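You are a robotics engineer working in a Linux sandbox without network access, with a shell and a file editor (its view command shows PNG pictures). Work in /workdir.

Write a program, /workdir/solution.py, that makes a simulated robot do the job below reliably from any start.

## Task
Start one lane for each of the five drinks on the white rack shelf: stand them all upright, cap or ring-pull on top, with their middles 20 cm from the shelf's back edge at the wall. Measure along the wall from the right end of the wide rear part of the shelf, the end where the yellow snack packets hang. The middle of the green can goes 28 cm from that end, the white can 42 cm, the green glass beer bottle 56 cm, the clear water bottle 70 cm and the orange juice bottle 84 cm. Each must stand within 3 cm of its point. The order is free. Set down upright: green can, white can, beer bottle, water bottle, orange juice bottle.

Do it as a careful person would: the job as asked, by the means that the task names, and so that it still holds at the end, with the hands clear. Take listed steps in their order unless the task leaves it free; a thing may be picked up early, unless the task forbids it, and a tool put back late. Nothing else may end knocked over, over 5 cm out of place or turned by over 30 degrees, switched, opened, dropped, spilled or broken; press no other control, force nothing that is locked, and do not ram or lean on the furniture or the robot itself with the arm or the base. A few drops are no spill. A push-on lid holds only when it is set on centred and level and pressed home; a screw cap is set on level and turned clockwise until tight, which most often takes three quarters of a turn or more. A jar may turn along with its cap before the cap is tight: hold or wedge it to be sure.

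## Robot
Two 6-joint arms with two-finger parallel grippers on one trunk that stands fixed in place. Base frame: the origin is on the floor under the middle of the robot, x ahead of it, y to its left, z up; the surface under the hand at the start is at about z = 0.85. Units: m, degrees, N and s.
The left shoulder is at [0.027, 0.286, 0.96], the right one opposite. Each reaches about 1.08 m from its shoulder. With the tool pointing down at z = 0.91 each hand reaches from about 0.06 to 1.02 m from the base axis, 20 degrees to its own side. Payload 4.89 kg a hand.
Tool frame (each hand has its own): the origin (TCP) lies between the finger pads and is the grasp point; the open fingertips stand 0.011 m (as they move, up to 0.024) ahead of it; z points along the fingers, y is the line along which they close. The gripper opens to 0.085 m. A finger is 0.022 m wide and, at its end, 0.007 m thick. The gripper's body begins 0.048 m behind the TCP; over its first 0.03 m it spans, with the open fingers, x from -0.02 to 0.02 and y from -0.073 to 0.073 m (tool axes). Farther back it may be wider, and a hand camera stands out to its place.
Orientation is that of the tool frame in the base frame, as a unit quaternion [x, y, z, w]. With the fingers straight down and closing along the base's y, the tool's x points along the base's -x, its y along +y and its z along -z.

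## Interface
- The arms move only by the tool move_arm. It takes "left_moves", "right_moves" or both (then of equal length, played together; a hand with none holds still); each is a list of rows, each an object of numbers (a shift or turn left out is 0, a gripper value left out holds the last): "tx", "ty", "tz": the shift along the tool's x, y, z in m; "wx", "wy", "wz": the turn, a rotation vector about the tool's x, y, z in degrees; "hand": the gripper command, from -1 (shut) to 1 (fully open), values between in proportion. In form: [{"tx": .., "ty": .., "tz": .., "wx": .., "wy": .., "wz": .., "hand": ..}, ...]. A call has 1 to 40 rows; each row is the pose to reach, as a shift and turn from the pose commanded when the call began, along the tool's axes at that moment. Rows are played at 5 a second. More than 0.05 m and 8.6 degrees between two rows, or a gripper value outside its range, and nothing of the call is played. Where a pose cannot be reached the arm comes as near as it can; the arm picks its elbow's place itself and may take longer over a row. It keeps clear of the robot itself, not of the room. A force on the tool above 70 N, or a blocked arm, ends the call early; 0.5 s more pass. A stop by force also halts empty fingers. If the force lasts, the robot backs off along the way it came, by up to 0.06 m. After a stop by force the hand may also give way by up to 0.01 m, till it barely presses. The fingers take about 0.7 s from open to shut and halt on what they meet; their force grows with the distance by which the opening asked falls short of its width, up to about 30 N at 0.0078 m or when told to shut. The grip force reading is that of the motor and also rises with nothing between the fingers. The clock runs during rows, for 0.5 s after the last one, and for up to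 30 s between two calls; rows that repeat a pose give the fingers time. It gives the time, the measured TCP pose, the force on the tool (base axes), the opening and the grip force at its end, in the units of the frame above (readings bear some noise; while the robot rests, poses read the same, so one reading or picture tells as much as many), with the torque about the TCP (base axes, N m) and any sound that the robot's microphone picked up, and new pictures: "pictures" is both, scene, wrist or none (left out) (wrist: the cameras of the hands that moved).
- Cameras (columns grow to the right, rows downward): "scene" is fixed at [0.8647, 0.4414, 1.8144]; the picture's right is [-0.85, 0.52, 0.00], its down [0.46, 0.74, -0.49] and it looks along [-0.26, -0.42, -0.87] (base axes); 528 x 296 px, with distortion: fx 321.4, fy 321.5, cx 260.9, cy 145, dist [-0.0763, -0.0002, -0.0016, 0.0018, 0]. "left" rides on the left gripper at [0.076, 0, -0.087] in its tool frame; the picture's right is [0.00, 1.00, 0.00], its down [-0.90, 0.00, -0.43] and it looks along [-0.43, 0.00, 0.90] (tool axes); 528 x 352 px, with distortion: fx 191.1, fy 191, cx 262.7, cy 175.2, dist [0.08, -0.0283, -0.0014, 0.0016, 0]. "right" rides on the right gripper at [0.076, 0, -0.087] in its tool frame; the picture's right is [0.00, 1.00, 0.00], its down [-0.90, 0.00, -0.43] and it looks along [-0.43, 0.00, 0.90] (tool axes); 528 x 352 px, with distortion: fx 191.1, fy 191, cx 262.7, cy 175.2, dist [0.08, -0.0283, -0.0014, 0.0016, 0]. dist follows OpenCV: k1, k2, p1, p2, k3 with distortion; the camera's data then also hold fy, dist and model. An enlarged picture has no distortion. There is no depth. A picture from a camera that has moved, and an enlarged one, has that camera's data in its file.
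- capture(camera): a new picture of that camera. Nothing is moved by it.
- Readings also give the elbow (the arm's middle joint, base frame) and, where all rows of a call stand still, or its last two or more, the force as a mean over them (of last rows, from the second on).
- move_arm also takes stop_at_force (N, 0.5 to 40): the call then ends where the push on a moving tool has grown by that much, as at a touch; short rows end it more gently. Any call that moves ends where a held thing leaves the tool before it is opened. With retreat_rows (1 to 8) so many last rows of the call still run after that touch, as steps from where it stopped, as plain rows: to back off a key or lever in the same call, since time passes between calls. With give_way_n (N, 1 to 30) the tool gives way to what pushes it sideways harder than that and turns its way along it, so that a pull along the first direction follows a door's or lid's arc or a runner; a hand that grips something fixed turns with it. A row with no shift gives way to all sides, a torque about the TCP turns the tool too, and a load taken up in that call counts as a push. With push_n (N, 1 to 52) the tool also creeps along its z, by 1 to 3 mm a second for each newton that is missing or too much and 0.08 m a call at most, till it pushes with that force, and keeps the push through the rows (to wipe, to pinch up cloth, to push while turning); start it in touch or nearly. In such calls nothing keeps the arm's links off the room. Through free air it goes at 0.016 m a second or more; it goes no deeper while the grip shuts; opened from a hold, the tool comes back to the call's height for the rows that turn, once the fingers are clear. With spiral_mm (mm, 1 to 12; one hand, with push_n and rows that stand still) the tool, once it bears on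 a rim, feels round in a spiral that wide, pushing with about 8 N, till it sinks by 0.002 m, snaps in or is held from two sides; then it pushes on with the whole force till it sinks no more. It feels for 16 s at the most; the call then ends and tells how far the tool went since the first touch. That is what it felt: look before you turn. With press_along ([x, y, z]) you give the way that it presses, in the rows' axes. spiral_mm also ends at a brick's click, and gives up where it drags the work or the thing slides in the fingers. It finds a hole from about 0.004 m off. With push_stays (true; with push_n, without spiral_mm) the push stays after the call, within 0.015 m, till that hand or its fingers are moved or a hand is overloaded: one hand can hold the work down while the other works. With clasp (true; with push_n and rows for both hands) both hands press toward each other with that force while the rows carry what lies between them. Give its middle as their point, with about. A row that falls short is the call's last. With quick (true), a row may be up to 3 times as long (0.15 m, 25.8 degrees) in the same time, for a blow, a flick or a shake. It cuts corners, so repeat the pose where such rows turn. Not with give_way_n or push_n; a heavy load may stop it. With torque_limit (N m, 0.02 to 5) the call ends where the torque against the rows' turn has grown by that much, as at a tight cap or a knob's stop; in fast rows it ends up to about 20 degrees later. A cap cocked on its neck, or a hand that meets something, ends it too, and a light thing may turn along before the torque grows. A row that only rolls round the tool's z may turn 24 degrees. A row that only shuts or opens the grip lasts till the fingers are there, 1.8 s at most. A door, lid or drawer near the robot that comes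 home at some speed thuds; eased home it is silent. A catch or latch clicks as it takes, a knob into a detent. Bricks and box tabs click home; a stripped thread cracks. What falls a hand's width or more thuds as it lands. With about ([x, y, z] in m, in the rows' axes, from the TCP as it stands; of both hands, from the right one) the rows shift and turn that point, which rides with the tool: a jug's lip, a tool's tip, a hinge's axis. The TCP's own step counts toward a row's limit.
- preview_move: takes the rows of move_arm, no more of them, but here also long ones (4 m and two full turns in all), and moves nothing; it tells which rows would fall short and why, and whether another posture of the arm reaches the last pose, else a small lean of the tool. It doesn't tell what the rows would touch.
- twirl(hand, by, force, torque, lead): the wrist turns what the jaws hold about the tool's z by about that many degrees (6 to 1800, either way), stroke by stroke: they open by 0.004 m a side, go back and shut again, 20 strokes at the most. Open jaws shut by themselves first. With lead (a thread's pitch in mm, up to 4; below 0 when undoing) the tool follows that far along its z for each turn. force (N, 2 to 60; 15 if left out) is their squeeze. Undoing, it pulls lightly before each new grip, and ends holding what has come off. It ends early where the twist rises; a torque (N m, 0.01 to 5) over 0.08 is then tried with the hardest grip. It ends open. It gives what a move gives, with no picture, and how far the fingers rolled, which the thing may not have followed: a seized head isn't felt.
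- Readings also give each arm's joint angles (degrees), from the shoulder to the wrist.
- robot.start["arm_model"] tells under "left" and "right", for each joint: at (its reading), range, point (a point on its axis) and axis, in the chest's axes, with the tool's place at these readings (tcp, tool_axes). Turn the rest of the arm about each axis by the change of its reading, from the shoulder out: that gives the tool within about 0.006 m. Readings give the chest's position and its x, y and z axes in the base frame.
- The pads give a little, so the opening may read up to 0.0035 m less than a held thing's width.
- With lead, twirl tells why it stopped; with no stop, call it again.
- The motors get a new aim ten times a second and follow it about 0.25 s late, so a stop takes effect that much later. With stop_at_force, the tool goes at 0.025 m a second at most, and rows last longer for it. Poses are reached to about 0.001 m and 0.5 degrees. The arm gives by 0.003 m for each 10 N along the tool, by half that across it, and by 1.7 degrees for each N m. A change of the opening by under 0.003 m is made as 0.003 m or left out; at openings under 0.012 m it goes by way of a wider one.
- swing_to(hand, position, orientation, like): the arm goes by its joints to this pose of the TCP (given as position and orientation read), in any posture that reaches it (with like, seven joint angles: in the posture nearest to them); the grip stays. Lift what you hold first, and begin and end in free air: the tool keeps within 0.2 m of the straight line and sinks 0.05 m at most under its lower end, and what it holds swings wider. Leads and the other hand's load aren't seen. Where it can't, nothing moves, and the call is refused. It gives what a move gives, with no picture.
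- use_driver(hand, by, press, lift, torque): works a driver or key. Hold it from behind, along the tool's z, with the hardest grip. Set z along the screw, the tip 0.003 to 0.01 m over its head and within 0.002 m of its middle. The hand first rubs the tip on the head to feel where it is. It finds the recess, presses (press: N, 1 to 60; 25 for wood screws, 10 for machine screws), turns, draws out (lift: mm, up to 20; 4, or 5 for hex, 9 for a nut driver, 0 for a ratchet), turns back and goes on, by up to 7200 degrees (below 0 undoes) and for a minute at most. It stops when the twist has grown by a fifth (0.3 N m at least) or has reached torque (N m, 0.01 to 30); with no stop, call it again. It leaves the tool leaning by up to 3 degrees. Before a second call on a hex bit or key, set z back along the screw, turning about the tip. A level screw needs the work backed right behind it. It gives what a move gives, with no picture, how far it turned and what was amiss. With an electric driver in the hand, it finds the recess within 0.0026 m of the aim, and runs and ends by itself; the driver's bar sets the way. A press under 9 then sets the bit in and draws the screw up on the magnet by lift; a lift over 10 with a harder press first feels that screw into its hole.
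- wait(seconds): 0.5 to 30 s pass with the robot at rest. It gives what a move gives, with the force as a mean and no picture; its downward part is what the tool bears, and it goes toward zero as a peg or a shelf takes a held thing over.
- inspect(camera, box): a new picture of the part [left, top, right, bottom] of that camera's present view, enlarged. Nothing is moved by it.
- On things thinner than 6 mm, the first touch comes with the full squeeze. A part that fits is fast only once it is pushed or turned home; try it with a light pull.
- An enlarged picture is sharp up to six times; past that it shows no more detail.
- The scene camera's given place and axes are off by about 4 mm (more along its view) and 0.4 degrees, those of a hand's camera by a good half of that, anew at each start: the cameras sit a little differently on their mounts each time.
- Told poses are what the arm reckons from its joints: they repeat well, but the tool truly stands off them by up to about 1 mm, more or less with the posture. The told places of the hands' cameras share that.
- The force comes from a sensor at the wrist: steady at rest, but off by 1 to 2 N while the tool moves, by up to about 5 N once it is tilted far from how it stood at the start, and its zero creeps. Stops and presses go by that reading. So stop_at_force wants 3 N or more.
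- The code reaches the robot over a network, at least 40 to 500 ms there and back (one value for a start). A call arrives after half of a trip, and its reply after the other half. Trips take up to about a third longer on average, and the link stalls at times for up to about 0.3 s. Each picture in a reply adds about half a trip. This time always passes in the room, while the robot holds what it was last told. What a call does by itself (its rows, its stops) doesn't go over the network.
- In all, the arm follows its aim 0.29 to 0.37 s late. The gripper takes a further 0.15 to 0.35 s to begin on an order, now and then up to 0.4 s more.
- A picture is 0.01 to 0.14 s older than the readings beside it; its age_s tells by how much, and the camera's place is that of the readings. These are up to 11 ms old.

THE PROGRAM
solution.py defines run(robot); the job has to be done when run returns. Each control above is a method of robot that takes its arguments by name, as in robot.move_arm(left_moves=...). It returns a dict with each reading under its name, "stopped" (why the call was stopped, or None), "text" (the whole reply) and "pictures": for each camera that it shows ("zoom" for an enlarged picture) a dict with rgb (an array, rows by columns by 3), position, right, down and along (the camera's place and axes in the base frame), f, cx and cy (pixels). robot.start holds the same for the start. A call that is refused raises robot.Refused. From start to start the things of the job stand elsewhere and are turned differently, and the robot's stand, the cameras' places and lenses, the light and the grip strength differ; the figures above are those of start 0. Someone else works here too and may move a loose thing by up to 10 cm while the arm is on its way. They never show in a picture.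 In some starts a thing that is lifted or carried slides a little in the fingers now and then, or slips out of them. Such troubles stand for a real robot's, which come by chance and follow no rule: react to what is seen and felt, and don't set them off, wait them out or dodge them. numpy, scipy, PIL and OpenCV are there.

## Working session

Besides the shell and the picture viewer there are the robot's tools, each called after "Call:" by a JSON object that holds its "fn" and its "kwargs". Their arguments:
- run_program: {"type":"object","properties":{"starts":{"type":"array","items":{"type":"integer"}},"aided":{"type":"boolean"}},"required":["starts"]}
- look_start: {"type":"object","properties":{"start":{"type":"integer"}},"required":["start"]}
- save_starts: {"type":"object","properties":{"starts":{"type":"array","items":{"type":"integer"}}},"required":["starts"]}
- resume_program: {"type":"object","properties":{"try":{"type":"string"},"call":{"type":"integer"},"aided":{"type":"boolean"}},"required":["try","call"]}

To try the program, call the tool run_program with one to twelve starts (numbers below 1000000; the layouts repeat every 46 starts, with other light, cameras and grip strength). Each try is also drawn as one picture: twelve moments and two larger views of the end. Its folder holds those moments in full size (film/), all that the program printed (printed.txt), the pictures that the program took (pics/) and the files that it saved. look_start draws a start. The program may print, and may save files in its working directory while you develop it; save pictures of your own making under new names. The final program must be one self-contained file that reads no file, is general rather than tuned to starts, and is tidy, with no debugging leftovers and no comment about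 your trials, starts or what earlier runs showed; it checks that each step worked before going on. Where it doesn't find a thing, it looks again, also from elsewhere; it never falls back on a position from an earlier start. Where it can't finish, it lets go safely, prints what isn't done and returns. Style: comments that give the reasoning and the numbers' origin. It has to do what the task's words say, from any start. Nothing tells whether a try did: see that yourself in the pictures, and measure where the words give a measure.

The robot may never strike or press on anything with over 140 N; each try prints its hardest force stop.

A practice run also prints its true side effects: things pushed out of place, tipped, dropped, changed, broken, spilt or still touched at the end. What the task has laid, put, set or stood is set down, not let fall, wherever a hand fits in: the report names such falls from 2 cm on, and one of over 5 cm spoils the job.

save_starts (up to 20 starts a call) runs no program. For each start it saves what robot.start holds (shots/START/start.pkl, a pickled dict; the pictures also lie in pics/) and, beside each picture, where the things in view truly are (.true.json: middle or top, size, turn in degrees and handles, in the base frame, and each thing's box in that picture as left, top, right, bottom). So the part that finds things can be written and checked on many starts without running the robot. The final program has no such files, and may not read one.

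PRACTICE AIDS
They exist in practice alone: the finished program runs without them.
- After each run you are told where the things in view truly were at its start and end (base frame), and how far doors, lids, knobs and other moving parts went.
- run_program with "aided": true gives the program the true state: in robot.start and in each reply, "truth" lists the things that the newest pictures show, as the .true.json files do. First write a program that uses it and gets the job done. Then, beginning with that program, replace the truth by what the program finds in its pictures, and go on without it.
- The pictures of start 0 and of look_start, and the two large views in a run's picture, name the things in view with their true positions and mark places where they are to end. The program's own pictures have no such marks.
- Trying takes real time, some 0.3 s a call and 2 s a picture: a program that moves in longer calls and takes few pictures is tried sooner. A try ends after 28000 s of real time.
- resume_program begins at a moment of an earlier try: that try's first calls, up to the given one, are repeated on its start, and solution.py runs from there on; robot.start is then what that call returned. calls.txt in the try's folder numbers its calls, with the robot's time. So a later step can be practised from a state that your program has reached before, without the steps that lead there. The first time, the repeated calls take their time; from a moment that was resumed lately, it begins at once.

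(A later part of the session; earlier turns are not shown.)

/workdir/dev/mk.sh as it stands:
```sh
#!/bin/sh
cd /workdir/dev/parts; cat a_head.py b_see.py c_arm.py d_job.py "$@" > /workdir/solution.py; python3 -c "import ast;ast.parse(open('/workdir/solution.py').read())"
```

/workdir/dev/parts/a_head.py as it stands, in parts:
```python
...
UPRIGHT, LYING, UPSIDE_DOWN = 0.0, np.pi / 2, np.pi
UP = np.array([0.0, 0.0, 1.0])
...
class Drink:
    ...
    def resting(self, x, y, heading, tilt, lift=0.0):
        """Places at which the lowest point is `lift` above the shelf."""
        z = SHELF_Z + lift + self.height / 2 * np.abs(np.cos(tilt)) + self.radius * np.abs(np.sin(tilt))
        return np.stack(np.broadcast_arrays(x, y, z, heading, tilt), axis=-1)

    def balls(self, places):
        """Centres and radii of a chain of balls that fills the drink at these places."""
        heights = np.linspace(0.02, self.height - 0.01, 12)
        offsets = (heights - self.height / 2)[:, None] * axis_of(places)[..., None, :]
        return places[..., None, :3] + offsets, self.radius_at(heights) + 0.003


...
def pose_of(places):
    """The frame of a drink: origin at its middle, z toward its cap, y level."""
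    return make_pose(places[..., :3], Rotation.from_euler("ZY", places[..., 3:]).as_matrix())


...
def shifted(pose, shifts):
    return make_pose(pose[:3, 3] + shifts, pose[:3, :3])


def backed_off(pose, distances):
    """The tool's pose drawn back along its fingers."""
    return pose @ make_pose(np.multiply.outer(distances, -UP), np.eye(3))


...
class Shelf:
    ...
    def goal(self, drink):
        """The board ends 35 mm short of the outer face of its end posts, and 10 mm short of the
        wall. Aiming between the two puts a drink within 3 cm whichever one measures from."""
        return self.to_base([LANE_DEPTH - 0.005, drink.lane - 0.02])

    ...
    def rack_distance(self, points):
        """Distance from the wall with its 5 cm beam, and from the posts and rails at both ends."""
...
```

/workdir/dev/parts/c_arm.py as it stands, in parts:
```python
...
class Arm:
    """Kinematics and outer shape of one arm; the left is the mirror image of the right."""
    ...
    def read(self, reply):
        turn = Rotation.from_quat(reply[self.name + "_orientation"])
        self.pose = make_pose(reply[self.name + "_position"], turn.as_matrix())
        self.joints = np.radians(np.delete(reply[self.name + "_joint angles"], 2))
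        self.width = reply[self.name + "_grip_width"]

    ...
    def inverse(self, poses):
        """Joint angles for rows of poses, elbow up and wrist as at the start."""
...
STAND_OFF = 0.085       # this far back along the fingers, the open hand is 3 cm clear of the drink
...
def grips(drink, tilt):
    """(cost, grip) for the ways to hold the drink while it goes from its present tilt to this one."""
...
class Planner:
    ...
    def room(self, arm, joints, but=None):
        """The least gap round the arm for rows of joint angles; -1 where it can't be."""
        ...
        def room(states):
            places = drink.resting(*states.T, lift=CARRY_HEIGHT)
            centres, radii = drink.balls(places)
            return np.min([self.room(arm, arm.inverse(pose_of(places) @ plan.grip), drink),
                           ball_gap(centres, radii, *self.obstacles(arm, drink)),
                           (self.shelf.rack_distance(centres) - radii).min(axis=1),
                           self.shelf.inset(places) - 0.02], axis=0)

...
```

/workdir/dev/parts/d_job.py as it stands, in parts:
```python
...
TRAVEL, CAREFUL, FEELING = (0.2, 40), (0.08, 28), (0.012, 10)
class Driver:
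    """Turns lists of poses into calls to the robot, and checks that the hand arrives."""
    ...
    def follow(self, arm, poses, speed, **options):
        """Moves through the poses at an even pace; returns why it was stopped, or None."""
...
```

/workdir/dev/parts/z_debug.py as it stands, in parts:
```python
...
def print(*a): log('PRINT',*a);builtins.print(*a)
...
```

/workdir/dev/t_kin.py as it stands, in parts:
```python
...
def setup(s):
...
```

Call:
{"fn": "run_program", "kwargs": {"starts": [0,2,3,5,7,9], "aided": true}}

```text
start 0: the program ran to its end; ended at 661 s after 248 calls; force stops 1, the hardest at 79 N; side effects: none; picture: runs/008_start0/film.png
truly, at the start (base frame, m): lager can middle [0.755, -0.365, 0.883], turned -144.0 degrees; white rack worktop top [0.66, 0.24, 0.85], turned -90.0 degrees; wheat beer can middle [0.713, -0.127, 0.883], turned 40.0 degrees; beer bottle middle [0.499, -0.122, 0.987], turned -76.0 degrees; water bottle middle [0.32, 0.136, 0.956], turned 127.0 degrees; orange juice bottle middle [0.511, 0.213, 0.966], turned 145.0 degrees; lid middle [0.511, 0.213, 1.079], turned 145.0 degrees; crown cap middle [0.499, -0.122, 1.123], turned -76.0 degrees; lid middle [0.32, 0.136, 1.06], turned 127.0 degrees; ring pull middle [0.707, -0.301, 0.882], turned to -0.0 degrees (shut 0.0, open 85.0); ring pull middle [0.662, -0.066, 0.884], turned to -0.0 degrees (shut 0.0, open 85.0)
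truly, at the end (base frame, m): lager can middle [0.852, -0.277, 0.933], turned 135.0 degrees; white rack worktop top [0.66, 0.24, 0.85], turned -90.0 degrees; wheat beer can middle [0.851, -0.137, 0.933], turned -50.0 degrees; beer bottle middle [0.852, 0.0, 0.987], turned -75.0 degrees; water bottle middle [0.855, 0.148, 0.956], turned 160.0 degrees; orange juice bottle middle [0.856, 0.284, 0.966], turned 153.0 degrees
truly, parts that move: ring pull turns from 0 (shut) to 85 (open) degrees: -0 at the start, -0 to -0 on the way, -0 at the end; ring pull turns from 0 (shut) to 85 (open) degrees: -0 at the start, -0 to -0 on the way, -0 at the end; ring pull turns from 0 (shut) to 85 (open) degrees: -0 at the start, -0 to -0 on the way, -0 at the end; ring pull turns from 0 (shut) to 85 (open) degrees: -0 at the start, -0 to -0 on the way, -0 at the end; ring pull turns from 0 (shut) to 85 (open) degrees: -0 at the start, -0 to -0 on the way, -0 at the end; ring pull turns from 0 (shut) to 85 (open) degrees: -0 at the start, -0 to -0 on the way, -0 at the end; ring pull turns from 0 (shut) to 85 (open) degrees: -0 at the start, -0 to -0 on the way, -0 at the end; ring pull turns from 0 (shut) to 85 (open) degrees: -0 at the start, -0 to -0 on the way, -0 at the end
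Looking again: stopped in row 6 (right hand): the held thing left the tool; the commanded pose is now the measured one.
Looking again: no sight of the green can.
Looking again: the green can has been moved.
All five drinks stand upright at the heads of their lanes.

start 2: the program ran to its end; ended at 1249 s after 444 calls; force stops 0; side effects: bottle tipped; picture: runs/008_start2/film.png
truly, at the start (base frame, m): lager can middle [0.705, -0.415, 0.883], turned -144.0 degrees; white rack worktop top [0.61, 0.19, 0.85], turned -90.0 degrees; wheat beer can middle [0.663, -0.177, 0.883], turned 40.0 degrees; beer bottle middle [0.435, -0.144, 0.987], turned 13.0 degrees; water bottle middle [0.564, -0.022, 0.956], turned -178.0 degrees; orange juice bottle middle [0.552, 0.295, 0.966], turned -98.0 degrees; lid middle [0.552, 0.295, 1.079], turned -98.0 degrees; crown cap middle [0.435, -0.144, 1.123], turned 13.0 degrees; lid middle [0.564, -0.022, 1.06], turned -178.0 degrees; ring pull middle [0.657, -0.351, 0.882], turned to -0.0 degrees (shut 0.0, open 85.0); bottle opener middle [0.36, 0.447, 0.857], turned -90.0 degrees; peanut packet middle [0.48, -0.637, 0.861], turned -128.0 degrees
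truly, at the end (base frame, m): lager can middle [0.802, -0.326, 0.933], turned 133.0 degrees; white rack worktop top [0.61, 0.19, 0.85], turned -90.0 degrees; wheat beer can middle [0.802, -0.186, 0.933], turned -92.0 degrees; beer bottle middle [0.859, -0.053, 0.887], turned 95.0 degrees; water bottle middle [0.799, 0.093, 0.956], turned -164.0 degrees; orange juice bottle middle [0.805, 0.23, 0.966], turned -105.0 degrees
truly, parts that move: ring pull turns from 0 (shut) to 85 (open) degrees: -0 at the start, -0 to -0 on the way, -0 at the end; ring pull turns from 0 (shut) to 85 (open) degrees: -0 at the start, -0 to -0 on the way, -0 at the end; ring pull turns from 0 (shut) to 85 (open) degrees: -0 at the start, -0 to -0 on the way, -0 at the end; ring pull turns from 0 (shut) to 85 (open) degrees: -0 at the start, -0 to -0 on the way, -0 at the end; ring pull turns from 0 (shut) to 85 (open) degrees: -0 at the start, -0 to -0 on the way, -0 at the end; ring pull turns from 0 (shut) to 85 (open) degrees: -0 at the start, -0 to -0 on the way, -0 at the end; ring pull turns from 0 (shut) to 85 (open) degrees: -0 at the start, -0 to -0 on the way, -0 at the end; ring pull turns from 0 (shut) to 85 (open) degrees: -0 at the start, -0 to -0 on the way, -0 at the end
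Looking again: none of the remaining drinks can be moved.
Looking again: none of the remaining drinks can be moved.
Looking again: none of the remaining drinks can be moved.
Looking again: none of the remaining drinks can be moved.
Looking again: none of the remaining drinks can be moved.
Looking again: none of the remaining drinks can be moved.
Looking again: none of the remaining drinks can be moved.
Looking again: none of the remaining drinks can be moved.
Looking again: none of the remaining drinks can be moved.
Looking again: none of the remaining drinks can be moved.
Looking again: none of the remaining drinks can be moved.
Looking again: none of the remaining drinks can be moved.
Looking again: none of the remaining drinks can be moved.
Giving up. Not in its lane: beer bottle

start 3: the program ran to its end; ended at 537 s after 218 calls; force stops 0; side effects: none; picture: runs/008_start3/film.png
truly, at the start (base frame, m): lager can middle [0.705, -0.415, 0.883], turned -144.0 degrees; white rack worktop top [0.61, 0.19, 0.85], turned -90.0 degrees; wheat beer can middle [0.663, -0.177, 0.883], turned 40.0 degrees; beer bottle middle [0.726, 0.092, 0.987], turned 116.0 degrees; water bottle middle [0.398, 0.201, 0.956], turned -173.0 degrees; orange juice bottle middle [0.57, 0.399, 0.966], turned -26.0 degrees; lid middle [0.398, 0.201, 1.06], turned -173.0 degrees; crown cap middle [0.726, 0.092, 1.123], turned 116.0 degrees; lid middle [0.57, 0.399, 1.079], turned -26.0 degrees; ring pull middle [0.657, -0.351, 0.882], turned to -0.0 degrees (shut 0.0, open 85.0); ring pull middle [0.612, -0.116, 0.884], turned to -0.0 degrees (shut 0.0, open 85.0); peanut packet middle [0.48, -0.637, 0.861], turned -128.0 degrees; bottle opener middle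 [0.36, 0.447, 0.857], turned -90.0 degrees
truly, at the end (base frame, m): lager can middle [0.802, -0.327, 0.933], turned 162.0 degrees; white rack worktop top [0.61, 0.19, 0.85], turned -90.0 degrees; wheat beer can middle [0.803, -0.186, 0.933], turned -81.0 degrees; beer bottle middle [0.804, -0.048, 0.987], turned 111.0 degrees; water bottle middle [0.806, 0.095, 0.956], turned -170.0 degrees; orange juice bottle middle [0.807, 0.234, 0.966], turned -43.0 degrees
truly, parts that move: ring pull turns from 0 (shut) to 85 (open) degrees: -0 at the start, -0 to -0 on the way, -0 at the end; ring pull turns from 0 (shut) to 85 (open) degrees: -0 at the start, -0 to -0 on the way, -0 at the end; ring pull turns from 0 (shut) to 85 (open) degrees: -0 at the start, -0 to -0 on the way, -0 at the end; ring pull turns from 0 (shut) to 85 (open) degrees: -0 at the start, -0 to -0 on the way, -0 at the end; ring pull turns from 0 (shut) to 85 (open) degrees: -0 at the start, -0 to -0 on the way, -0 at the end; ring pull turns from 0 (shut) to 85 (open) degrees: -0 at the start, -0 to -0 on the way, -0 at the end; ring pull turns from 0 (shut) to 85 (open) degrees: -0 at the start, -0 to -0 on the way, -0 at the end; ring pull turns from 0 (shut) to 85 (open) degrees: -0 at the start, -0 to -0 on the way, -0 at the end
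Looking again: the green can slipped out of the fingers.
All five drinks stand upright at the heads of their lanes.

start 5: the program ran to its end; ended at 517 s after 194 calls; force stops 0; side effects: none; picture: runs/008_start5/film.png
truly, at the start (base frame, m): lager can middle [0.705, -0.365, 0.883], turned -144.0 degrees; white rack worktop top [0.61, 0.24, 0.85], turned -90.0 degrees; wheat beer can middle [0.663, -0.127, 0.883], turned 40.0 degrees; beer bottle middle [0.521, 0.066, 0.987], turned -75.0 degrees; water bottle middle [0.535, 0.385, 0.956], turned 76.0 degrees; orange juice bottle middle [0.637, 0.349, 0.966], turned -11.0 degrees; crown cap middle [0.521, 0.066, 1.123], turned -75.0 degrees; lid middle [0.535, 0.385, 1.06], turned 76.0 degrees; lid middle [0.637, 0.349, 1.079], turned -11.0 degrees; ring pull middle [0.657, -0.301, 0.882], turned to -0.0 degrees (shut 0.0, open 85.0); peanut packet middle [0.48, -0.587, 0.861], turned -128.0 degrees
truly, at the end (base frame, m): lager can middle [0.8, -0.275, 0.933], turned 137.0 degrees; white rack worktop top [0.61, 0.24, 0.85], turned -90.0 degrees; wheat beer can middle [0.802, -0.138, 0.933], turned -80.0 degrees; beer bottle middle [0.804, 0.003, 0.987], turned -70.0 degrees; water bottle middle [0.806, 0.144, 0.956], turned 69.0 degrees; orange juice bottle middle [0.805, 0.284, 0.966], turned -17.0 degrees
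truly, parts that move: ring pull turns from 0 (shut) to 85 (open) degrees: -0 at the start, -0 to -0 on the way, -0 at the end; ring pull turns from 0 (shut) to 85 (open) degrees: -0 at the start, -0 to -0 on the way, -0 at the end; ring pull turns from 0 (shut) to 85 (open) degrees: -0 at the start, -0 to -0 on the way, -0 at the end; ring pull turns from 0 (shut) to 85 (open) degrees: -0 at the start, -0 to -0 on the way, -0 at the end; ring pull turns from 0 (shut) to 85 (open) degrees: -0 at the start, -0 to -0 on the way, -0 at the end; ring pull turns from 0 (shut) to 85 (open) degrees: -0 at the start, -0 to -0 on the way, -0 at the end; ring pull turns from 0 (shut) to 85 (open) degrees: -0 at the start, -0 to -0 on the way, -0 at the end; ring pull turns from 0 (shut) to 85 (open) degrees: -0 at the start, -0 to -0 on the way, -0 at the end
All five drinks stand upright at the heads of their lanes.

start 7: the program ran to its end; ended at 445 s after 194 calls; force stops 0; side effects: none; picture: runs/008_start7/film.png
truly, at the start (base frame, m): lager can middle [0.705, -0.315, 0.883], turned -144.0 degrees; white rack worktop top [0.61, 0.29, 0.85], turned -90.0 degrees; wheat beer can middle [0.663, -0.077, 0.883], turned 40.0 degrees; beer bottle middle [0.774, 0.203, 0.987], turned -110.0 degrees; water bottle middle [0.376, 0.421, 0.956], turned 108.0 degrees; orange juice bottle middle [0.774, 0.385, 0.966], turned -44.0 degrees; crown cap middle [0.774, 0.203, 1.123], turned -110.0 degrees; lid middle [0.376, 0.421, 1.06], turned 108.0 degrees; ring pull middle [0.612, -0.016, 0.884], turned to -0.0 degrees (shut 0.0, open 85.0); ring pull middle [0.657, -0.251, 0.882], turned to -0.0 degrees (shut 0.0, open 85.0); lid middle [0.774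, 0.385, 1.079], turned -44.0 degrees
truly, at the end (base frame, m): lager can middle [0.802, -0.223, 0.933], turned 140.0 degrees; white rack worktop top [0.61, 0.29, 0.85], turned -90.0 degrees; wheat beer can middle [0.802, -0.084, 0.933], turned -76.0 degrees; beer bottle middle [0.803, 0.057, 0.987], turned -123.0 degrees; water bottle middle [0.806, 0.198, 0.956], turned 60.0 degrees; orange juice bottle middle [0.809, 0.338, 0.966], turned -48.0 degrees
truly, parts that move: ring pull turns from 0 (shut) to 85 (open) degrees: -0 at the start, -0 to -0 on the way, -0 at the end; ring pull turns from 0 (shut) to 85 (open) degrees: -0 at the start, -0 to -0 on the way, -0 at the end; ring pull turns from 0 (shut) to 85 (open) degrees: -0 at the start, -0 to -0 on the way, -0 at the end; ring pull turns from 0 (shut) to 85 (open) degrees: -0 at the start, -0 to -0 on the way, -0 at the end; ring pull turns from 0 (shut) to 85 (open) degrees: -0 at the start, -0 to -0 on the way, -0 at the end; ring pull turns from 0 (shut) to 85 (open) degrees: -0 at the start, -0 to -0 on the way, -0 at the end; ring pull turns from 0 (shut) to 85 (open) degrees: -0 at the start, -0 to -0 on the way, -0 at the end; ring pull turns from 0 (shut) to 85 (open) degrees: -0 at the start, -0 to -0 on the way, -0 at the end
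All five drinks stand upright at the heads of their lanes.

start 9: the program ran to its end; ended at 460 s after 194 calls; force stops 0; side effects: none; picture: runs/008_start9/film.png
truly, at the start (base frame, m): lager can middle [0.705, -0.415, 0.883], turned -144.0 degrees; white rack worktop top [0.61, 0.19, 0.85], turned -90.0 degrees; wheat beer can middle [0.663, -0.177, 0.883], turned 40.0 degrees; beer bottle middle [0.404, -0.095, 0.987], turned -172.0 degrees; water bottle middle [0.613, 0.135, 0.956], turned 63.0 degrees; orange juice bottle middle [0.623, 0.386, 0.966], turned -111.0 degrees; lid middle [0.613, 0.135, 1.06], turned 63.0 degrees; lid middle [0.623, 0.386, 1.079], turned -111.0 degrees; ring pull middle [0.657, -0.351, 0.882], turned to -0.0 degrees (shut 0.0, open 85.0); ring pull middle [0.612, -0.116, 0.884], turned to -0.0 degrees (shut 0.0, open 85.0)
truly, at the end (base frame, m): lager can middle [0.799, -0.324, 0.933], turned 132.0 degrees; white rack worktop top [0.61, 0.19, 0.85], turned -90.0 degrees; wheat beer can middle [0.801, -0.185, 0.933], turned -82.0 degrees; beer bottle middle [0.806, -0.043, 0.987], turned 177.0 degrees; water bottle middle [0.806, 0.097, 0.956], turned 53.0 degrees; orange juice bottle middle [0.804, 0.233, 0.966], turned -126.0 degrees
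truly, parts that move: ring pull turns from 0 (shut) to 85 (open) degrees: -0 at the start, -0 to -0 on the way, -0 at the end; ring pull turns from 0 (shut) to 85 (open) degrees: -0 at the start, -0 to -0 on the way, -0 at the end; ring pull turns from 0 (shut) to 85 (open) degrees: -0 at the start, -0 to -0 on the way, -0 at the end; ring pull turns from 0 (shut) to 85 (open) degrees: -0 at the start, -0 to -0 on the way, -0 at the end; ring pull turns from 0 (shut) to 85 (open) degrees: -0 at the start, -0 to -0 on the way, -0 at the end; ring pull turns from 0 (shut) to 85 (open) degrees: -0 at the start, -0 to -0 on the way, -0 at the end; ring pull turns from 0 (shut) to 85 (open) degrees: -0 at the start, -0 to -0 on the way, -0 at the end; ring pull turns from 0 (shut) to 85 (open) degrees: -0 at the start, -0 to -0 on the way, -0 at the end
All five drinks stand upright at the heads of their lanes.
```

```bash
cd /workdir/runs; grep -n -A22 "MOVE.*beer" 008_start2/log.txt | cut -c1-200; echo; awk '/MOVE.*green/{f=1} f' 008_start0/log.txt | grep -v -E "(SURVEY|NEAR) (orang|water|beer|white)" | cut -c1-200 | head -50; echo;  awk '/MOVE.*green/{f=1} f' 008_start3/log.txt | grep -v -E "(SURVEY|NEAR) (orang|water|beer|white)" | cut -c1-200 | head -32; grep SHELF 008*/log.txt
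```

```text
40:MOVE 64 beer bottle right pitch 60.0 gap 0.025 [ 0.433 -0.146  0.988  0.34   0.   ] [ 0.804 -0.047  0.988  0.303  0.   ] cpu 37
41-   NEAR orang m 0.59 at 0.803 0.228 h 0 tilt 0 err -2 -2 truetilt 0
42-   NEAR water m 0.45 at 0.805 0.093 h 0 tilt 0 err -2 -4 truetilt 0
43-   NEAR beer  m 0.69 at 0.433 -0.146 h 0 tilt 0 err -2 -2 truetilt 0
44-   NEAR white m 0.59 at 0.659 -0.176 h 130 tilt 90 err -4 1 truetilt 90
45-   NEAR green m 0.56 at 0.698 -0.416 h 129 tilt 90 err -7 -1 truetilt 90
46-   NEAR beer  m 0.67 at 0.437 -0.145 h 19 tilt 0 err 2 -1 truetilt 0
47-   71 t 155.4 right [0.4325, -0.1452, 1.1022] w 0.0307 F [0.3, 0.9, 0.6] 
48-   72 t 157.3 right [0.4329, -0.1475, 1.1244] w 0.0296 F [0.9, -1.9, 3.3] 
49-   73 t 165.4 right [0.8039, -0.0468, 1.1173] w 0.0293 F [0.1, 0.2, -0.1] 
50-   74 t 166.9 right [0.8035, -0.0471, 1.1179] w 0.0293 F [1.0, 0.6, 0.1] stopped in row 5 (right hand): the force on the tool changed by as much as was a
51-   75 t 168.6 right [0.8037, -0.0468, 1.1179] w 0.0293 F [1.5, 0.9, 2.6] 
52- SURVEY orang m 0.66 at 0.803 0.230 h 0 tilt 0 err -2 0 truetilt 0
53- SURVEY water m 0.52 at 0.806 0.095 h 0 tilt 0 err -1 -2 truetilt 0
54- SURVEY beer  m 0.59 at 0.860 -0.053 h 6 tilt 90 err 1 0 truetilt 90
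55- SURVEY white m 0.66 at 0.661 -0.178 h 130 tilt 90 err -2 -1 truetilt 90
56- SURVEY green m 0.61 at 0.702 -0.415 h 126 tilt 90 err -3 0 truetilt 90
57-MOVE 90 white can right pitch 25.0 gap 0.025 [ 0.661 -0.178  0.883  2.264  1.571] [ 0.639 -0.167  0.934  0.199  0.   ] cpu 51
58-   NEAR orang m 0.59 at 0.803 0.229 h 0 tilt 0 err -2 -1 truetilt 0
59-   NEAR water m 0.23 at 0.817 0.096 h 0 tilt 0 err 10 -1 truetilt 0
60-   NEAR beer  m 0.32 at 0.862 -0.052 h 6 tilt 90 err 3 1 truetilt 90
61-   NEAR white m 0.63 at 0.666 -0.179 h 130 tilt 90 err 3 -2 truetilt 90
62-   NEAR green m 0.07 at 0.710 -0.417 h 127 tilt 90 err 5 -2 truetilt 90

MOVE 115 green can right pitch 25.0 gap 0.025 [ 0.752 -0.362  0.883  2.204  1.571] [ 0.627 -0.235  0.934  0.088  0.   ] cpu 65
   NEAR green m 0.52 at 0.753 -0.364 h 126 tilt 90 err -2 1 truetilt 90
   NEAR green m 0.19 at 0.754 -0.362 h 127 tilt 90 err -1 3 truetilt 90
   122 t 325.2 right [0.7513, -0.3597, 0.886] w 0.0655 F [-0.1, 0.4, 0.2] 
   123 t 327.4 right [0.7512, -0.3612, 0.9051] w 0.0655 F [0.4, -0.4, -5.7] 
   124 t 335.4 right [0.624, -0.2348, 0.9581] w 0.0655 F [1.9, -1.2, -5.8] 
   125 t 338.3 right [0.6247, -0.2351, 0.9434] w 0.0655 F [2.1, -1.7, -4.8] stopped in row 10 (right hand): the force on the tool changed by as much as was 
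   126 t 340.3 right [0.6242, -0.2347, 0.9434] w 0.0655 F [1.8, -1.1, -1.2] 
 SURVEY green m 0.40 at 0.630 -0.235 h 0 tilt 0 err -1 -0 truetilt 0
PRINT Looking again: no sight of the green can.
 SURVEY green m 0.49 at 0.629 -0.234 h 0 tilt 0 err -2 1 truetilt 0
MOVE 153 green can right pitch 60.0 gap 0.025 [ 0.629 -0.234  0.934  0.09   0.   ] [ 0.852 -0.276  0.934  0.013  0.   ] cpu 94
   NEAR green m 0.54 at 0.631 -0.235 h 0 tilt 0 err 0 -0 truetilt 0
   NEAR green m 0.57 at 0.633 -0.235 h 5 tilt 0 err 2 -0 truetilt 0
   160 t 434.4 right [0.6309, -0.2349, 0.991] w 0.0659 F [0.9, 0.2, 2.6] 
   161 t 436.9 right [0.6312, -0.2359, 1.0107] w 0.0655 F [1.1, -0.8, -5.4] 
   162 t 442.2 right [0.8517, -0.2759, 1.0102] w 0.0655 F [0.8, -1.0, -5.8] 
   163 t 445.7 right [0.852, -0.2763, 0.9911] w 0.0655 F [0.2, -1.2, -3.0] stopped in row 13 (right hand): the force on the tool changed by as much as was 
   164 t 447.7 right [0.852, -0.2764, 0.991] w 0.0655 F [-0.3, -1.2, -1.1] 
 SURVEY green m 0.57 at 0.849 -0.275 h 0 tilt 0 err -3 2 truetilt 0
MOVE 179 white can right pitch 25.0 gap 0.025 [ 0.718 -0.12   0.883  2.183  1.571] [ 0.688 -0.115  0.934  0.259  0.   ] cpu 108
   NEAR green m 0.07 at 0.847 -0.271 h 0 tilt 0 err -5 6 truetilt 0
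   186 t 506.5 right [0.7226, -0.1216, 0.8859] w 0.0659 F [1.2, -0.2, -0.5] 
   187 t 508.7 right [0.7232, -0.1225, 0.9057] w 0.0659 F [0.2, -0.2, -5.4] 
   188 t 515.7 right [0.684, -0.116, 0.9576] w 0.0655 F [1.9, -1.7, -6.3] 
   189 t 518.9 right [0.6849, -0.1158, 0.9398] w 0.0655 F [1.9, -1.6, -5.0] stopped in row 12 (right hand): the force on the tool changed by as much as was 
   190 t 520.9 right [0.6845, -0.1154, 0.9397] w 0.0655 F [2.1, -1.8, -1.9] 
 SURVEY green m 0.56 at 0.850 -0.275 h 0 tilt 0 err -2 2 truetilt 0
MOVE 205 white can right pitch 80.0 gap 0.025 [ 0.687 -0.114  0.934  0.26   0.   ] [ 0.852 -0.136  0.934  0.708  0.   ] cpu 119
   NEAR green m 0.40 at 0.892 -0.301 h -180 tilt 180 err 40 -24 truetilt 0
PRINT Looking again: the green can has been moved.
 SURVEY green m 0.56 at 0.850 -0.277 h 0 tilt 0 err -2 0 truetilt 0
MOVE 222 white can right pitch 80.0 gap 0.025 [ 0.688 -0.115  0.934  0.259  0.   ] [ 0.852 -0.136  0.934  0.708  0.   ] cpu 131
   NEAR green m 0.53 at 0.854 -0.277 h 0 tilt 0 err 2 0 truetilt 0
   229 t 620.0 right [0.6891, -0.1144, 0.9914] w 0.0655 F [-0.1, 0.2, -0.1] 
   230 t 622.2 right [0.6893, -0.1142, 1.0106] w 0.0655 F [0.0, -0.4, -5.4] 
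   231 t 626.3 right [0.8523, -0.1362, 1.01] w 0.0655 F [0.1, 0.2, -5.2] 
   232 t 629.7 right [0.8519, -0.1362, 0.9914] w 0.0655 F [-0.6, 0.3, -2.5] stopped in row 12 (right hand): the force on the tool changed by as much as was 
   233 t 631.6 right [0.8519, -0.1362, 0.9914] w 0.0655 F [-0.5, 0.2, -3.0] 
 SURVEY green m 0.55 at 0.851 -0.276 h 0 tilt 0 err -1 1 truetilt 0
PRINT All five drinks stand upright at the heads of their lanes.
SHELF [-2.9 -1.  -1.2 -1. ]

MOVE 142 green can right pitch 25.0 gap 0.025 [ 0.701 -0.414  0.883  2.208  1.571] [ 0.638 -0.285  0.934  0.001  0.   ] cpu 79
   NEAR green m 0.64 at 0.704 -0.415 h 126 tilt 90 err -1 0 truetilt 90
   NEAR green m 0.67 at 0.704 -0.414 h 126 tilt 90 err -1 1 truetilt 90
   149 t 370.1 right [0.7019, -0.4108, 0.8852] w 0.0656 F [-0.4, -2.1, 2.5] 
   150 t 372.9 right [0.7014, -0.4105, 0.9083] w 0.0648 F [-0.9, -2.1, 1.7] 
   151 t 375.8 right [0.696, -0.3156, 0.9404] w 0.0 F [0.0, 0.3, -0.7] stopped in row 12 (right hand): the held thing left the tool; the commanded pose
   152 t 378.7 right [0.6958, -0.3189, 1.0252] w 0.0 F [-0.6, -0.1, -1.1] 
   153 t 381.5 right [0.6956, -0.3188, 1.11] w 0.0 F [0.2, 0.2, -0.9] 
PRINT Looking again: the green can slipped out of the fingers.
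 SURVEY green m 0.62 at 0.709 -0.334 h 103 tilt 90 err -3 2 truetilt 90
MOVE 166 green can right pitch 25.0 gap 0.025 [ 0.709 -0.334  0.883  1.796  1.571] [ 0.638 -0.285  0.934  0.001  0.   ] cpu 94
   NEAR green m 0.61 at 0.713 -0.335 h 102 tilt 90 err 1 1 truetilt 90
   NEAR green m 0.36 at 0.710 -0.331 h -74 tilt 90 err -2 5 truetilt 90
   173 t 430.7 right [0.7116, -0.3302, 0.8859] w 0.0656 F [-0.9, 0.6, 3.0] 
   174 t 432.7 right [0.7124, -0.3297, 0.9057] w 0.0656 F [-0.8, -1.6, -3.8] 
   175 t 440.1 right [0.6353, -0.2849, 0.9574] w 0.0656 F [-2.5, -8.2, -4.3] 
   176 t 443.1 right [0.6356, -0.2856, 0.94] w 0.0656 F [-2.5, -8.4, -3.0] stopped in row 12 (right hand): the force on the tool changed by as much as was 
   177 t 445.0 right [0.6352, -0.2854, 0.94] w 0.0656 F [-2.3, -8.2, 0.1] 
 SURVEY green m 0.49 at 0.637 -0.286 h 0 tilt 0 err -1 -0 truetilt 0
MOVE 192 green can right pitch 60.0 gap 0.025 [ 0.637 -0.286  0.934 -0.001  0.   ] [ 0.803 -0.326  0.934 -0.054  0.   ] cpu 108
   NEAR green m 0.58 at 0.638 -0.285 h 0 tilt 0 err -0 1 truetilt 0
   NEAR green m 0.56 at 0.638 -0.285 h 0 tilt 0 err 0 1 truetilt 0
   199 t 498.7 right [0.6381, -0.285, 0.9911] w 0.0656 F [0.3, -3.8, 0.3] 
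   200 t 500.8 right [0.6381, -0.2854, 1.0109] w 0.0656 F [0.0, -3.8, -5.1] 
   201 t 504.6 right [0.8029, -0.3259, 1.0108] w 0.0656 F [-0.7, -3.9, -4.7] 
   202 t 507.9 right [0.8027, -0.326, 0.9914] w 0.0656 F [-0.6, -3.5, -1.6] stopped in row 13 (right hand): the force on the tool changed by as much as was 
   203 t 509.7 right [0.8027, -0.326, 0.9914] w 0.0656 F [-1.1, -3.5, 0.1] 
 SURVEY green m 0.56 at 0.802 -0.327 h -3 tilt 0 err -0 0 truetilt 0
PRINT All five drinks stand upright at the heads of their lanes.
SHELF [-2.  -0.7 -1.2 -0.7]
008_start0/log.txt:SHELF [-2.9 -1.  -1.2 -1. ]
008_start2/log.txt:SHELF [-1.7 -1.9 -0.9 -1.9]
008_start3/log.txt:SHELF [-2.  -0.7 -1.2 -0.7]
008_start5/log.txt:SHELF [-4.  -0.8 -2.9 -0.8]
008_start7/log.txt:SHELF [-3.4  1.8 -2.2  1.8]
008_start9/log.txt:SHELF [-3.8 -0.5 -1.6 -0.5]
```

```bash
cd /workdir/runs; grep -m1 -A22 "MOVE.*white" 008_start0/log.txt | cut -c1-200; grep -o '"n": [0-9]*,\|"stopped": "[^"]*"' 008_start0/rec.jsonl | grep -B1 -E "left the|limit|70|block" ; sed -n 94,102p 008_start0/calls.txt | cut -c1-250; grep -h -A1 "w 0.0[2-7]" 008*/log.txt | awk '/F \[/{print}' | wc -l; grep -h "SURVEY" 008*/log.txt | awk '{k=$2" "$11; if(!(k in mn)||$4<mn[k])mn[k]=$4; n[k]++; sx[k]+=$13; sy[k]+=$14; if($13^2>mx[k])mx[k]=$13^2; if($14^2>my[k])my[k]=$14^2} END{for(k in n)print k,n[k],mn[k],sx[k]/n[k],sy[k]/n[k],sqrt(mx[k]),sqrt(my[k])}' | sort
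```

```text
MOVE 90 white can right pitch 25.0 gap 0.025 [ 0.71  -0.126  0.883  2.264  1.571] [ 0.688 -0.115  0.934  0.259  0.   ] cpu 51
   NEAR orang m 0.51 at 0.855 0.284 h 0 tilt 0 err -1 0 truetilt 0
   NEAR water m 0.42 at 0.854 0.144 h 0 tilt 0 err -1 -4 truetilt 0
   NEAR beer  m 0.31 at 0.854 0.001 h 0 tilt 0 err 2 1 truetilt 0
   NEAR white m 0.58 at 0.718 -0.132 h 130 tilt 90 err 5 -5 truetilt 90
   NEAR green m 0.17 at 0.765 -0.351 h 132 tilt 90 err 10 14 truetilt 90
   NEAR white m 0.29 at 0.762 -0.132 h 173 tilt 90 err 49 -5 truetilt 90
   97 t 260.7 right [0.7138, -0.1281, 0.8858] w 0.0655 F [0.2, -0.1, 0.5] 
   98 t 262.9 right [0.7155, -0.1285, 0.9045] w 0.0655 F [-0.1, -0.2, -5.0] 
   99 t 265.4 right [0.7125, -0.124, 0.9395] w 0.0241 F [-0.6, 5.8, 15.9] stopped in row 6 (right hand): the held thing left the tool; the commanded pose 
   100 t 267.5 right [0.7156, -0.1214, 0.9424] w 0.0 F [2.2, -2.1, 3.9] stopped in row 7 (right hand): the force on the tool passed its limit at 79 N (t
   101 t 268.9 right [0.7101, -0.1159, 0.9609] w 0.0 F [0.2, -0.3, -0.5] stopped in row 3 (right hand): the held thing left the tool; the commanded pose 
   102 t 272.0 right [0.71, -0.1159, 1.0464] w 0.0 F [0.4, -0.3, 0.1] 
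PRINT Looking again: stopped in row 6 (right hand): the held thing left the tool; the commanded pose is now the measured one.
 SURVEY orang m 0.56 at 0.855 0.283 h 0 tilt 0 err -1 -1 truetilt 0
 SURVEY water m 0.45 at 0.852 0.147 h 0 tilt 0 err -3 -1 truetilt 0
 SURVEY beer  m 0.68 at 0.850 -0.001 h 0 tilt 0 err -2 -1 truetilt 0
 SURVEY green m 0.55 at 0.752 -0.362 h 126 tilt 90 err -3 3 truetilt 90
 SURVEY white m 0.56 at 0.718 -0.120 h 125 tilt 90 err -3 2 truetilt 90
MOVE 115 green can right pitch 25.0 gap 0.025 [ 0.752 -0.362  0.883  2.204  1.571] [ 0.627 -0.235  0.934  0.088  0.   ] cpu 65
   NEAR orang m 0.32 at 0.858 0.284 h 0 tilt 0 err 2 -0 truetilt 0
   NEAR water m 0.47 at 0.849 0.148 h 0 tilt 0 err -6 -0 truetilt 0
   NEAR beer  m 0.62 at 0.851 -0.002 h 0 tilt 0 err -1 -2 truetilt 0
"n": 69,
"n": 70,
--
"n": 99,
"stopped": "stopped in row 6 (right hand): the held thing left the tool; the commanded pose is now the measured one"
"n": 100,
"stopped": "stopped in row 7 (right hand): the force on the tool passed its limit at 79 N (the readings are from after the stop); the commanded pose is now the measured one"
"n": 101,
"stopped": "stopped in row 3 (right hand): the held thing left the tool; the commanded pose is now the measured one"
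--
"n": 169,
"n": 170,
94 256.6 s move_arm
95 257.0 s capture
96 257.6 s capture
97 260.7 s move_arm
98 262.9 s move_arm
99 265.4 s move_arm
100 267.5 s move_arm
101 268.9 s move_arm
102 272.0 s move_arm
239
beer 0 47 0.59 -2.3617 -0.212766 4 2
beer 90 21 0.57 0.857143 -0.666667 2 1
green 0 32 0.40 -0.875 -0.46875 3 2
green 90 36 0.54 -4.61111 1.86111 6 5
orang 0 68 0.54 -2.44118 -0.191176 5 2
water 0 68 0.45 -2.23529 -0.779412 6 3
white 0 40 0.60 -1.525 -0.95 3 3
white 90 28 0.50 -2.78571 0.25 4 5
```

View /workdir/runs/008_start2/film.png

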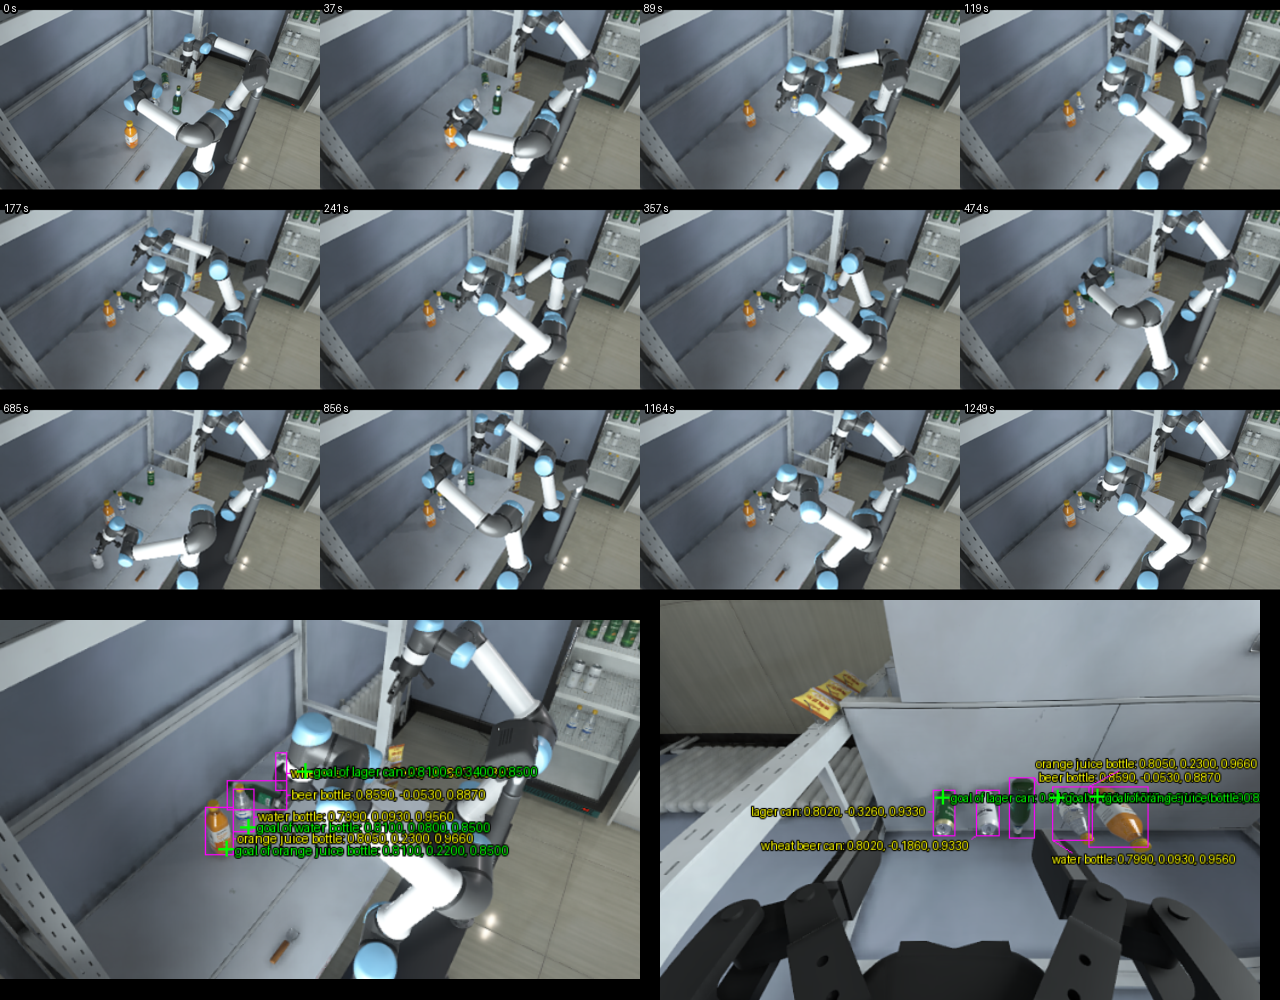

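```bash
cd /workdir/dev && cat > parts/y_probe.py <<'E'


def run(robot):
    st=dict(robot.start)
    arms=[]
    for n,y in(('left',.286),('right',-.286)):
        a=Arm.__new__(Arm);a.name=n;a.read(st);arms.append(a)
    arm=arms[1];D=Driver(robot,arms)
    D.follow(arm,[shifted(arm.pose,.006*UP)],CAREFUL)
    d=arm.pose[:3,:3].T@np.array([1,0,0.])
    def rows(s): return [dict(tx=d[0]*k,ty=d[1]*k,tz=d[2]*k) for k in s]
    for i in range(3):
        r=robot.move_arm(right_moves=rows([.01,.02,.03,.03,.03]),stop_at_force=3.5)
        print({k:v for k,v in r.items() if 'force' in k and 'left' not in k or k in('time_s','stopped')})
    R=rows(np.arange(1,25)*.001);R[4]['hand']=1
    r=robot.move_arm(right_moves=R,stop_at_force=3.5)
    print({k:v for k,v in r.items() if 'force' in k and 'left' not in k or k in('time_s','stopped')})
E
./mk.sh y_probe.py
cat > t_fall.py <<'E'
from t_kin import *
j=setup(2)
for d in j.drinks: d.place=d.resting(*j.shelf.goal(d),0,0.)
d=j.drinks[2];d.place=d.resting(.86,-.053,np.radians(6),LYING)
P=j.planner
for arm in j.arms:
    for c,g in grips(d,LYING):
        print(arm.name,np.degrees(np.arcsin(-g[2,2])).round(),P.room(arm,arm.inverse(backed_off(pose_of(d.place)@g,np.linspace(0,STAND_OFF,5))),d).round(3))
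c,r=d.balls(d.place);print((j.shelf.rack_distance(c)-r).min())
E
python3 t_fall.py
```

```text
left 25.0 [-1. -1. -1. -1. -1.]
left -25.0 [0.016 0.015 0.015 0.015 0.016]
right 25.0 [-1. -1. -1. -1. -1.]
right -25.0 [0.016 0.015 0.015 0.015 0.016]
-0.053798802607138985
```

Call:
{"fn": "resume_program", "kwargs": {"try": "008_start0", "call": 160}}

```text
start 0: the program ran to its end; ended at 447 s after 5 calls; force stops 1, the hardest at 79 N; side effects: none; picture: runs/009_start0/film.png
truly, at the start (base frame, m): lager can middle [0.755, -0.365, 0.883], turned -144.0 degrees; white rack worktop top [0.66, 0.24, 0.85], turned -90.0 degrees; wheat beer can middle [0.713, -0.127, 0.883], turned 40.0 degrees; beer bottle middle [0.499, -0.122, 0.987], turned -76.0 degrees; water bottle middle [0.32, 0.136, 0.956], turned 127.0 degrees; orange juice bottle middle [0.511, 0.213, 0.966], turned 145.0 degrees; lid middle [0.511, 0.213, 1.079], turned 145.0 degrees; crown cap middle [0.499, -0.122, 1.123], turned -76.0 degrees; lid middle [0.32, 0.136, 1.06], turned 127.0 degrees; ring pull middle [0.707, -0.301, 0.882], turned to -0.0 degrees (shut 0.0, open 85.0); ring pull middle [0.662, -0.066, 0.884], turned to -0.0 degrees (shut 0.0, open 85.0)
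truly, at the end (base frame, m): lager can middle [0.726, -0.236, 0.933], turned 140.0 degrees; white rack worktop top [0.66, 0.24, 0.85], turned -90.0 degrees; wheat beer can middle [0.721, -0.122, 0.883], turned 35.0 degrees; beer bottle middle [0.852, 0.0, 0.987], turned -75.0 degrees; water bottle middle [0.855, 0.148, 0.956], turned 160.0 degrees; orange juice bottle middle [0.856, 0.284, 0.966], turned 153.0 degrees; ring pull middle [0.726, -0.235, 1.014], turned to -0.0 degrees (shut 0.0, open 85.0); ring pull middle [0.675, -0.056, 0.884], turned to -0.0 degrees (shut 0.0, open 85.0); crown cap middle [0.852, 0.0, 1.123], turned -75.0 degrees; lid middle [0.855, 0.148, 1.06], turned 160.0 degrees
truly, parts that move: ring pull turns from 0 (shut) to 85 (open) degrees: -0 at the start, -0 to -0 on the way, -0 at the end; ring pull turns from 0 (shut) to 85 (open) degrees: -0 at the start, -0 to -0 on the way, -0 at the end; ring pull turns from 0 (shut) to 85 (open) degrees: -0 at the start, -0 to -0 on the way, -0 at the end; ring pull turns from 0 (shut) to 85 (open) degrees: -0 at the start, -0 to -0 on the way, -0 at the end; ring pull turns from 0 (shut) to 85 (open) degrees: -0 at the start, -0 to -0 on the way, -0 at the end; ring pull turns from 0 (shut) to 85 (open) degrees: -0 at the start, -0 to -0 on the way, -0 at the end; ring pull turns from 0 (shut) to 85 (open) degrees: -0 at the start, -0 to -0 on the way, -0 at the end; ring pull turns from 0 (shut) to 85 (open) degrees: -0 at the start, -0 to -0 on the way, -0 at the end
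{'stopped': None, 'time_s': 439.1, 'right_force': [0.3, -0.7, -5.7], 'right_mean force': [0.15, -0.67, -5.52], 'right_finger_force': 30.4}
{'stopped': None, 'time_s': 441.8, 'right_force': [0.5, -0.6, -5.3], 'right_mean force': [0.48, -0.52, -5.13], 'right_finger_force': 29.5}
{'stopped': None, 'time_s': 444.3, 'right_force': [0.4, -1.0, -5.9], 'right_mean force': [0.52, -0.89, -5.83], 'right_finger_force': 30.3}
{'stopped': "stopped in row 7 (right hand): the force on the tool changed by as much as was asked; the commanded pose now lies on the row's line, as far along as the tool got", 'time_s': 446.6, 'right_force': [0.5, -0.9, -0.4], 'right_finger_force': 0.0}
```

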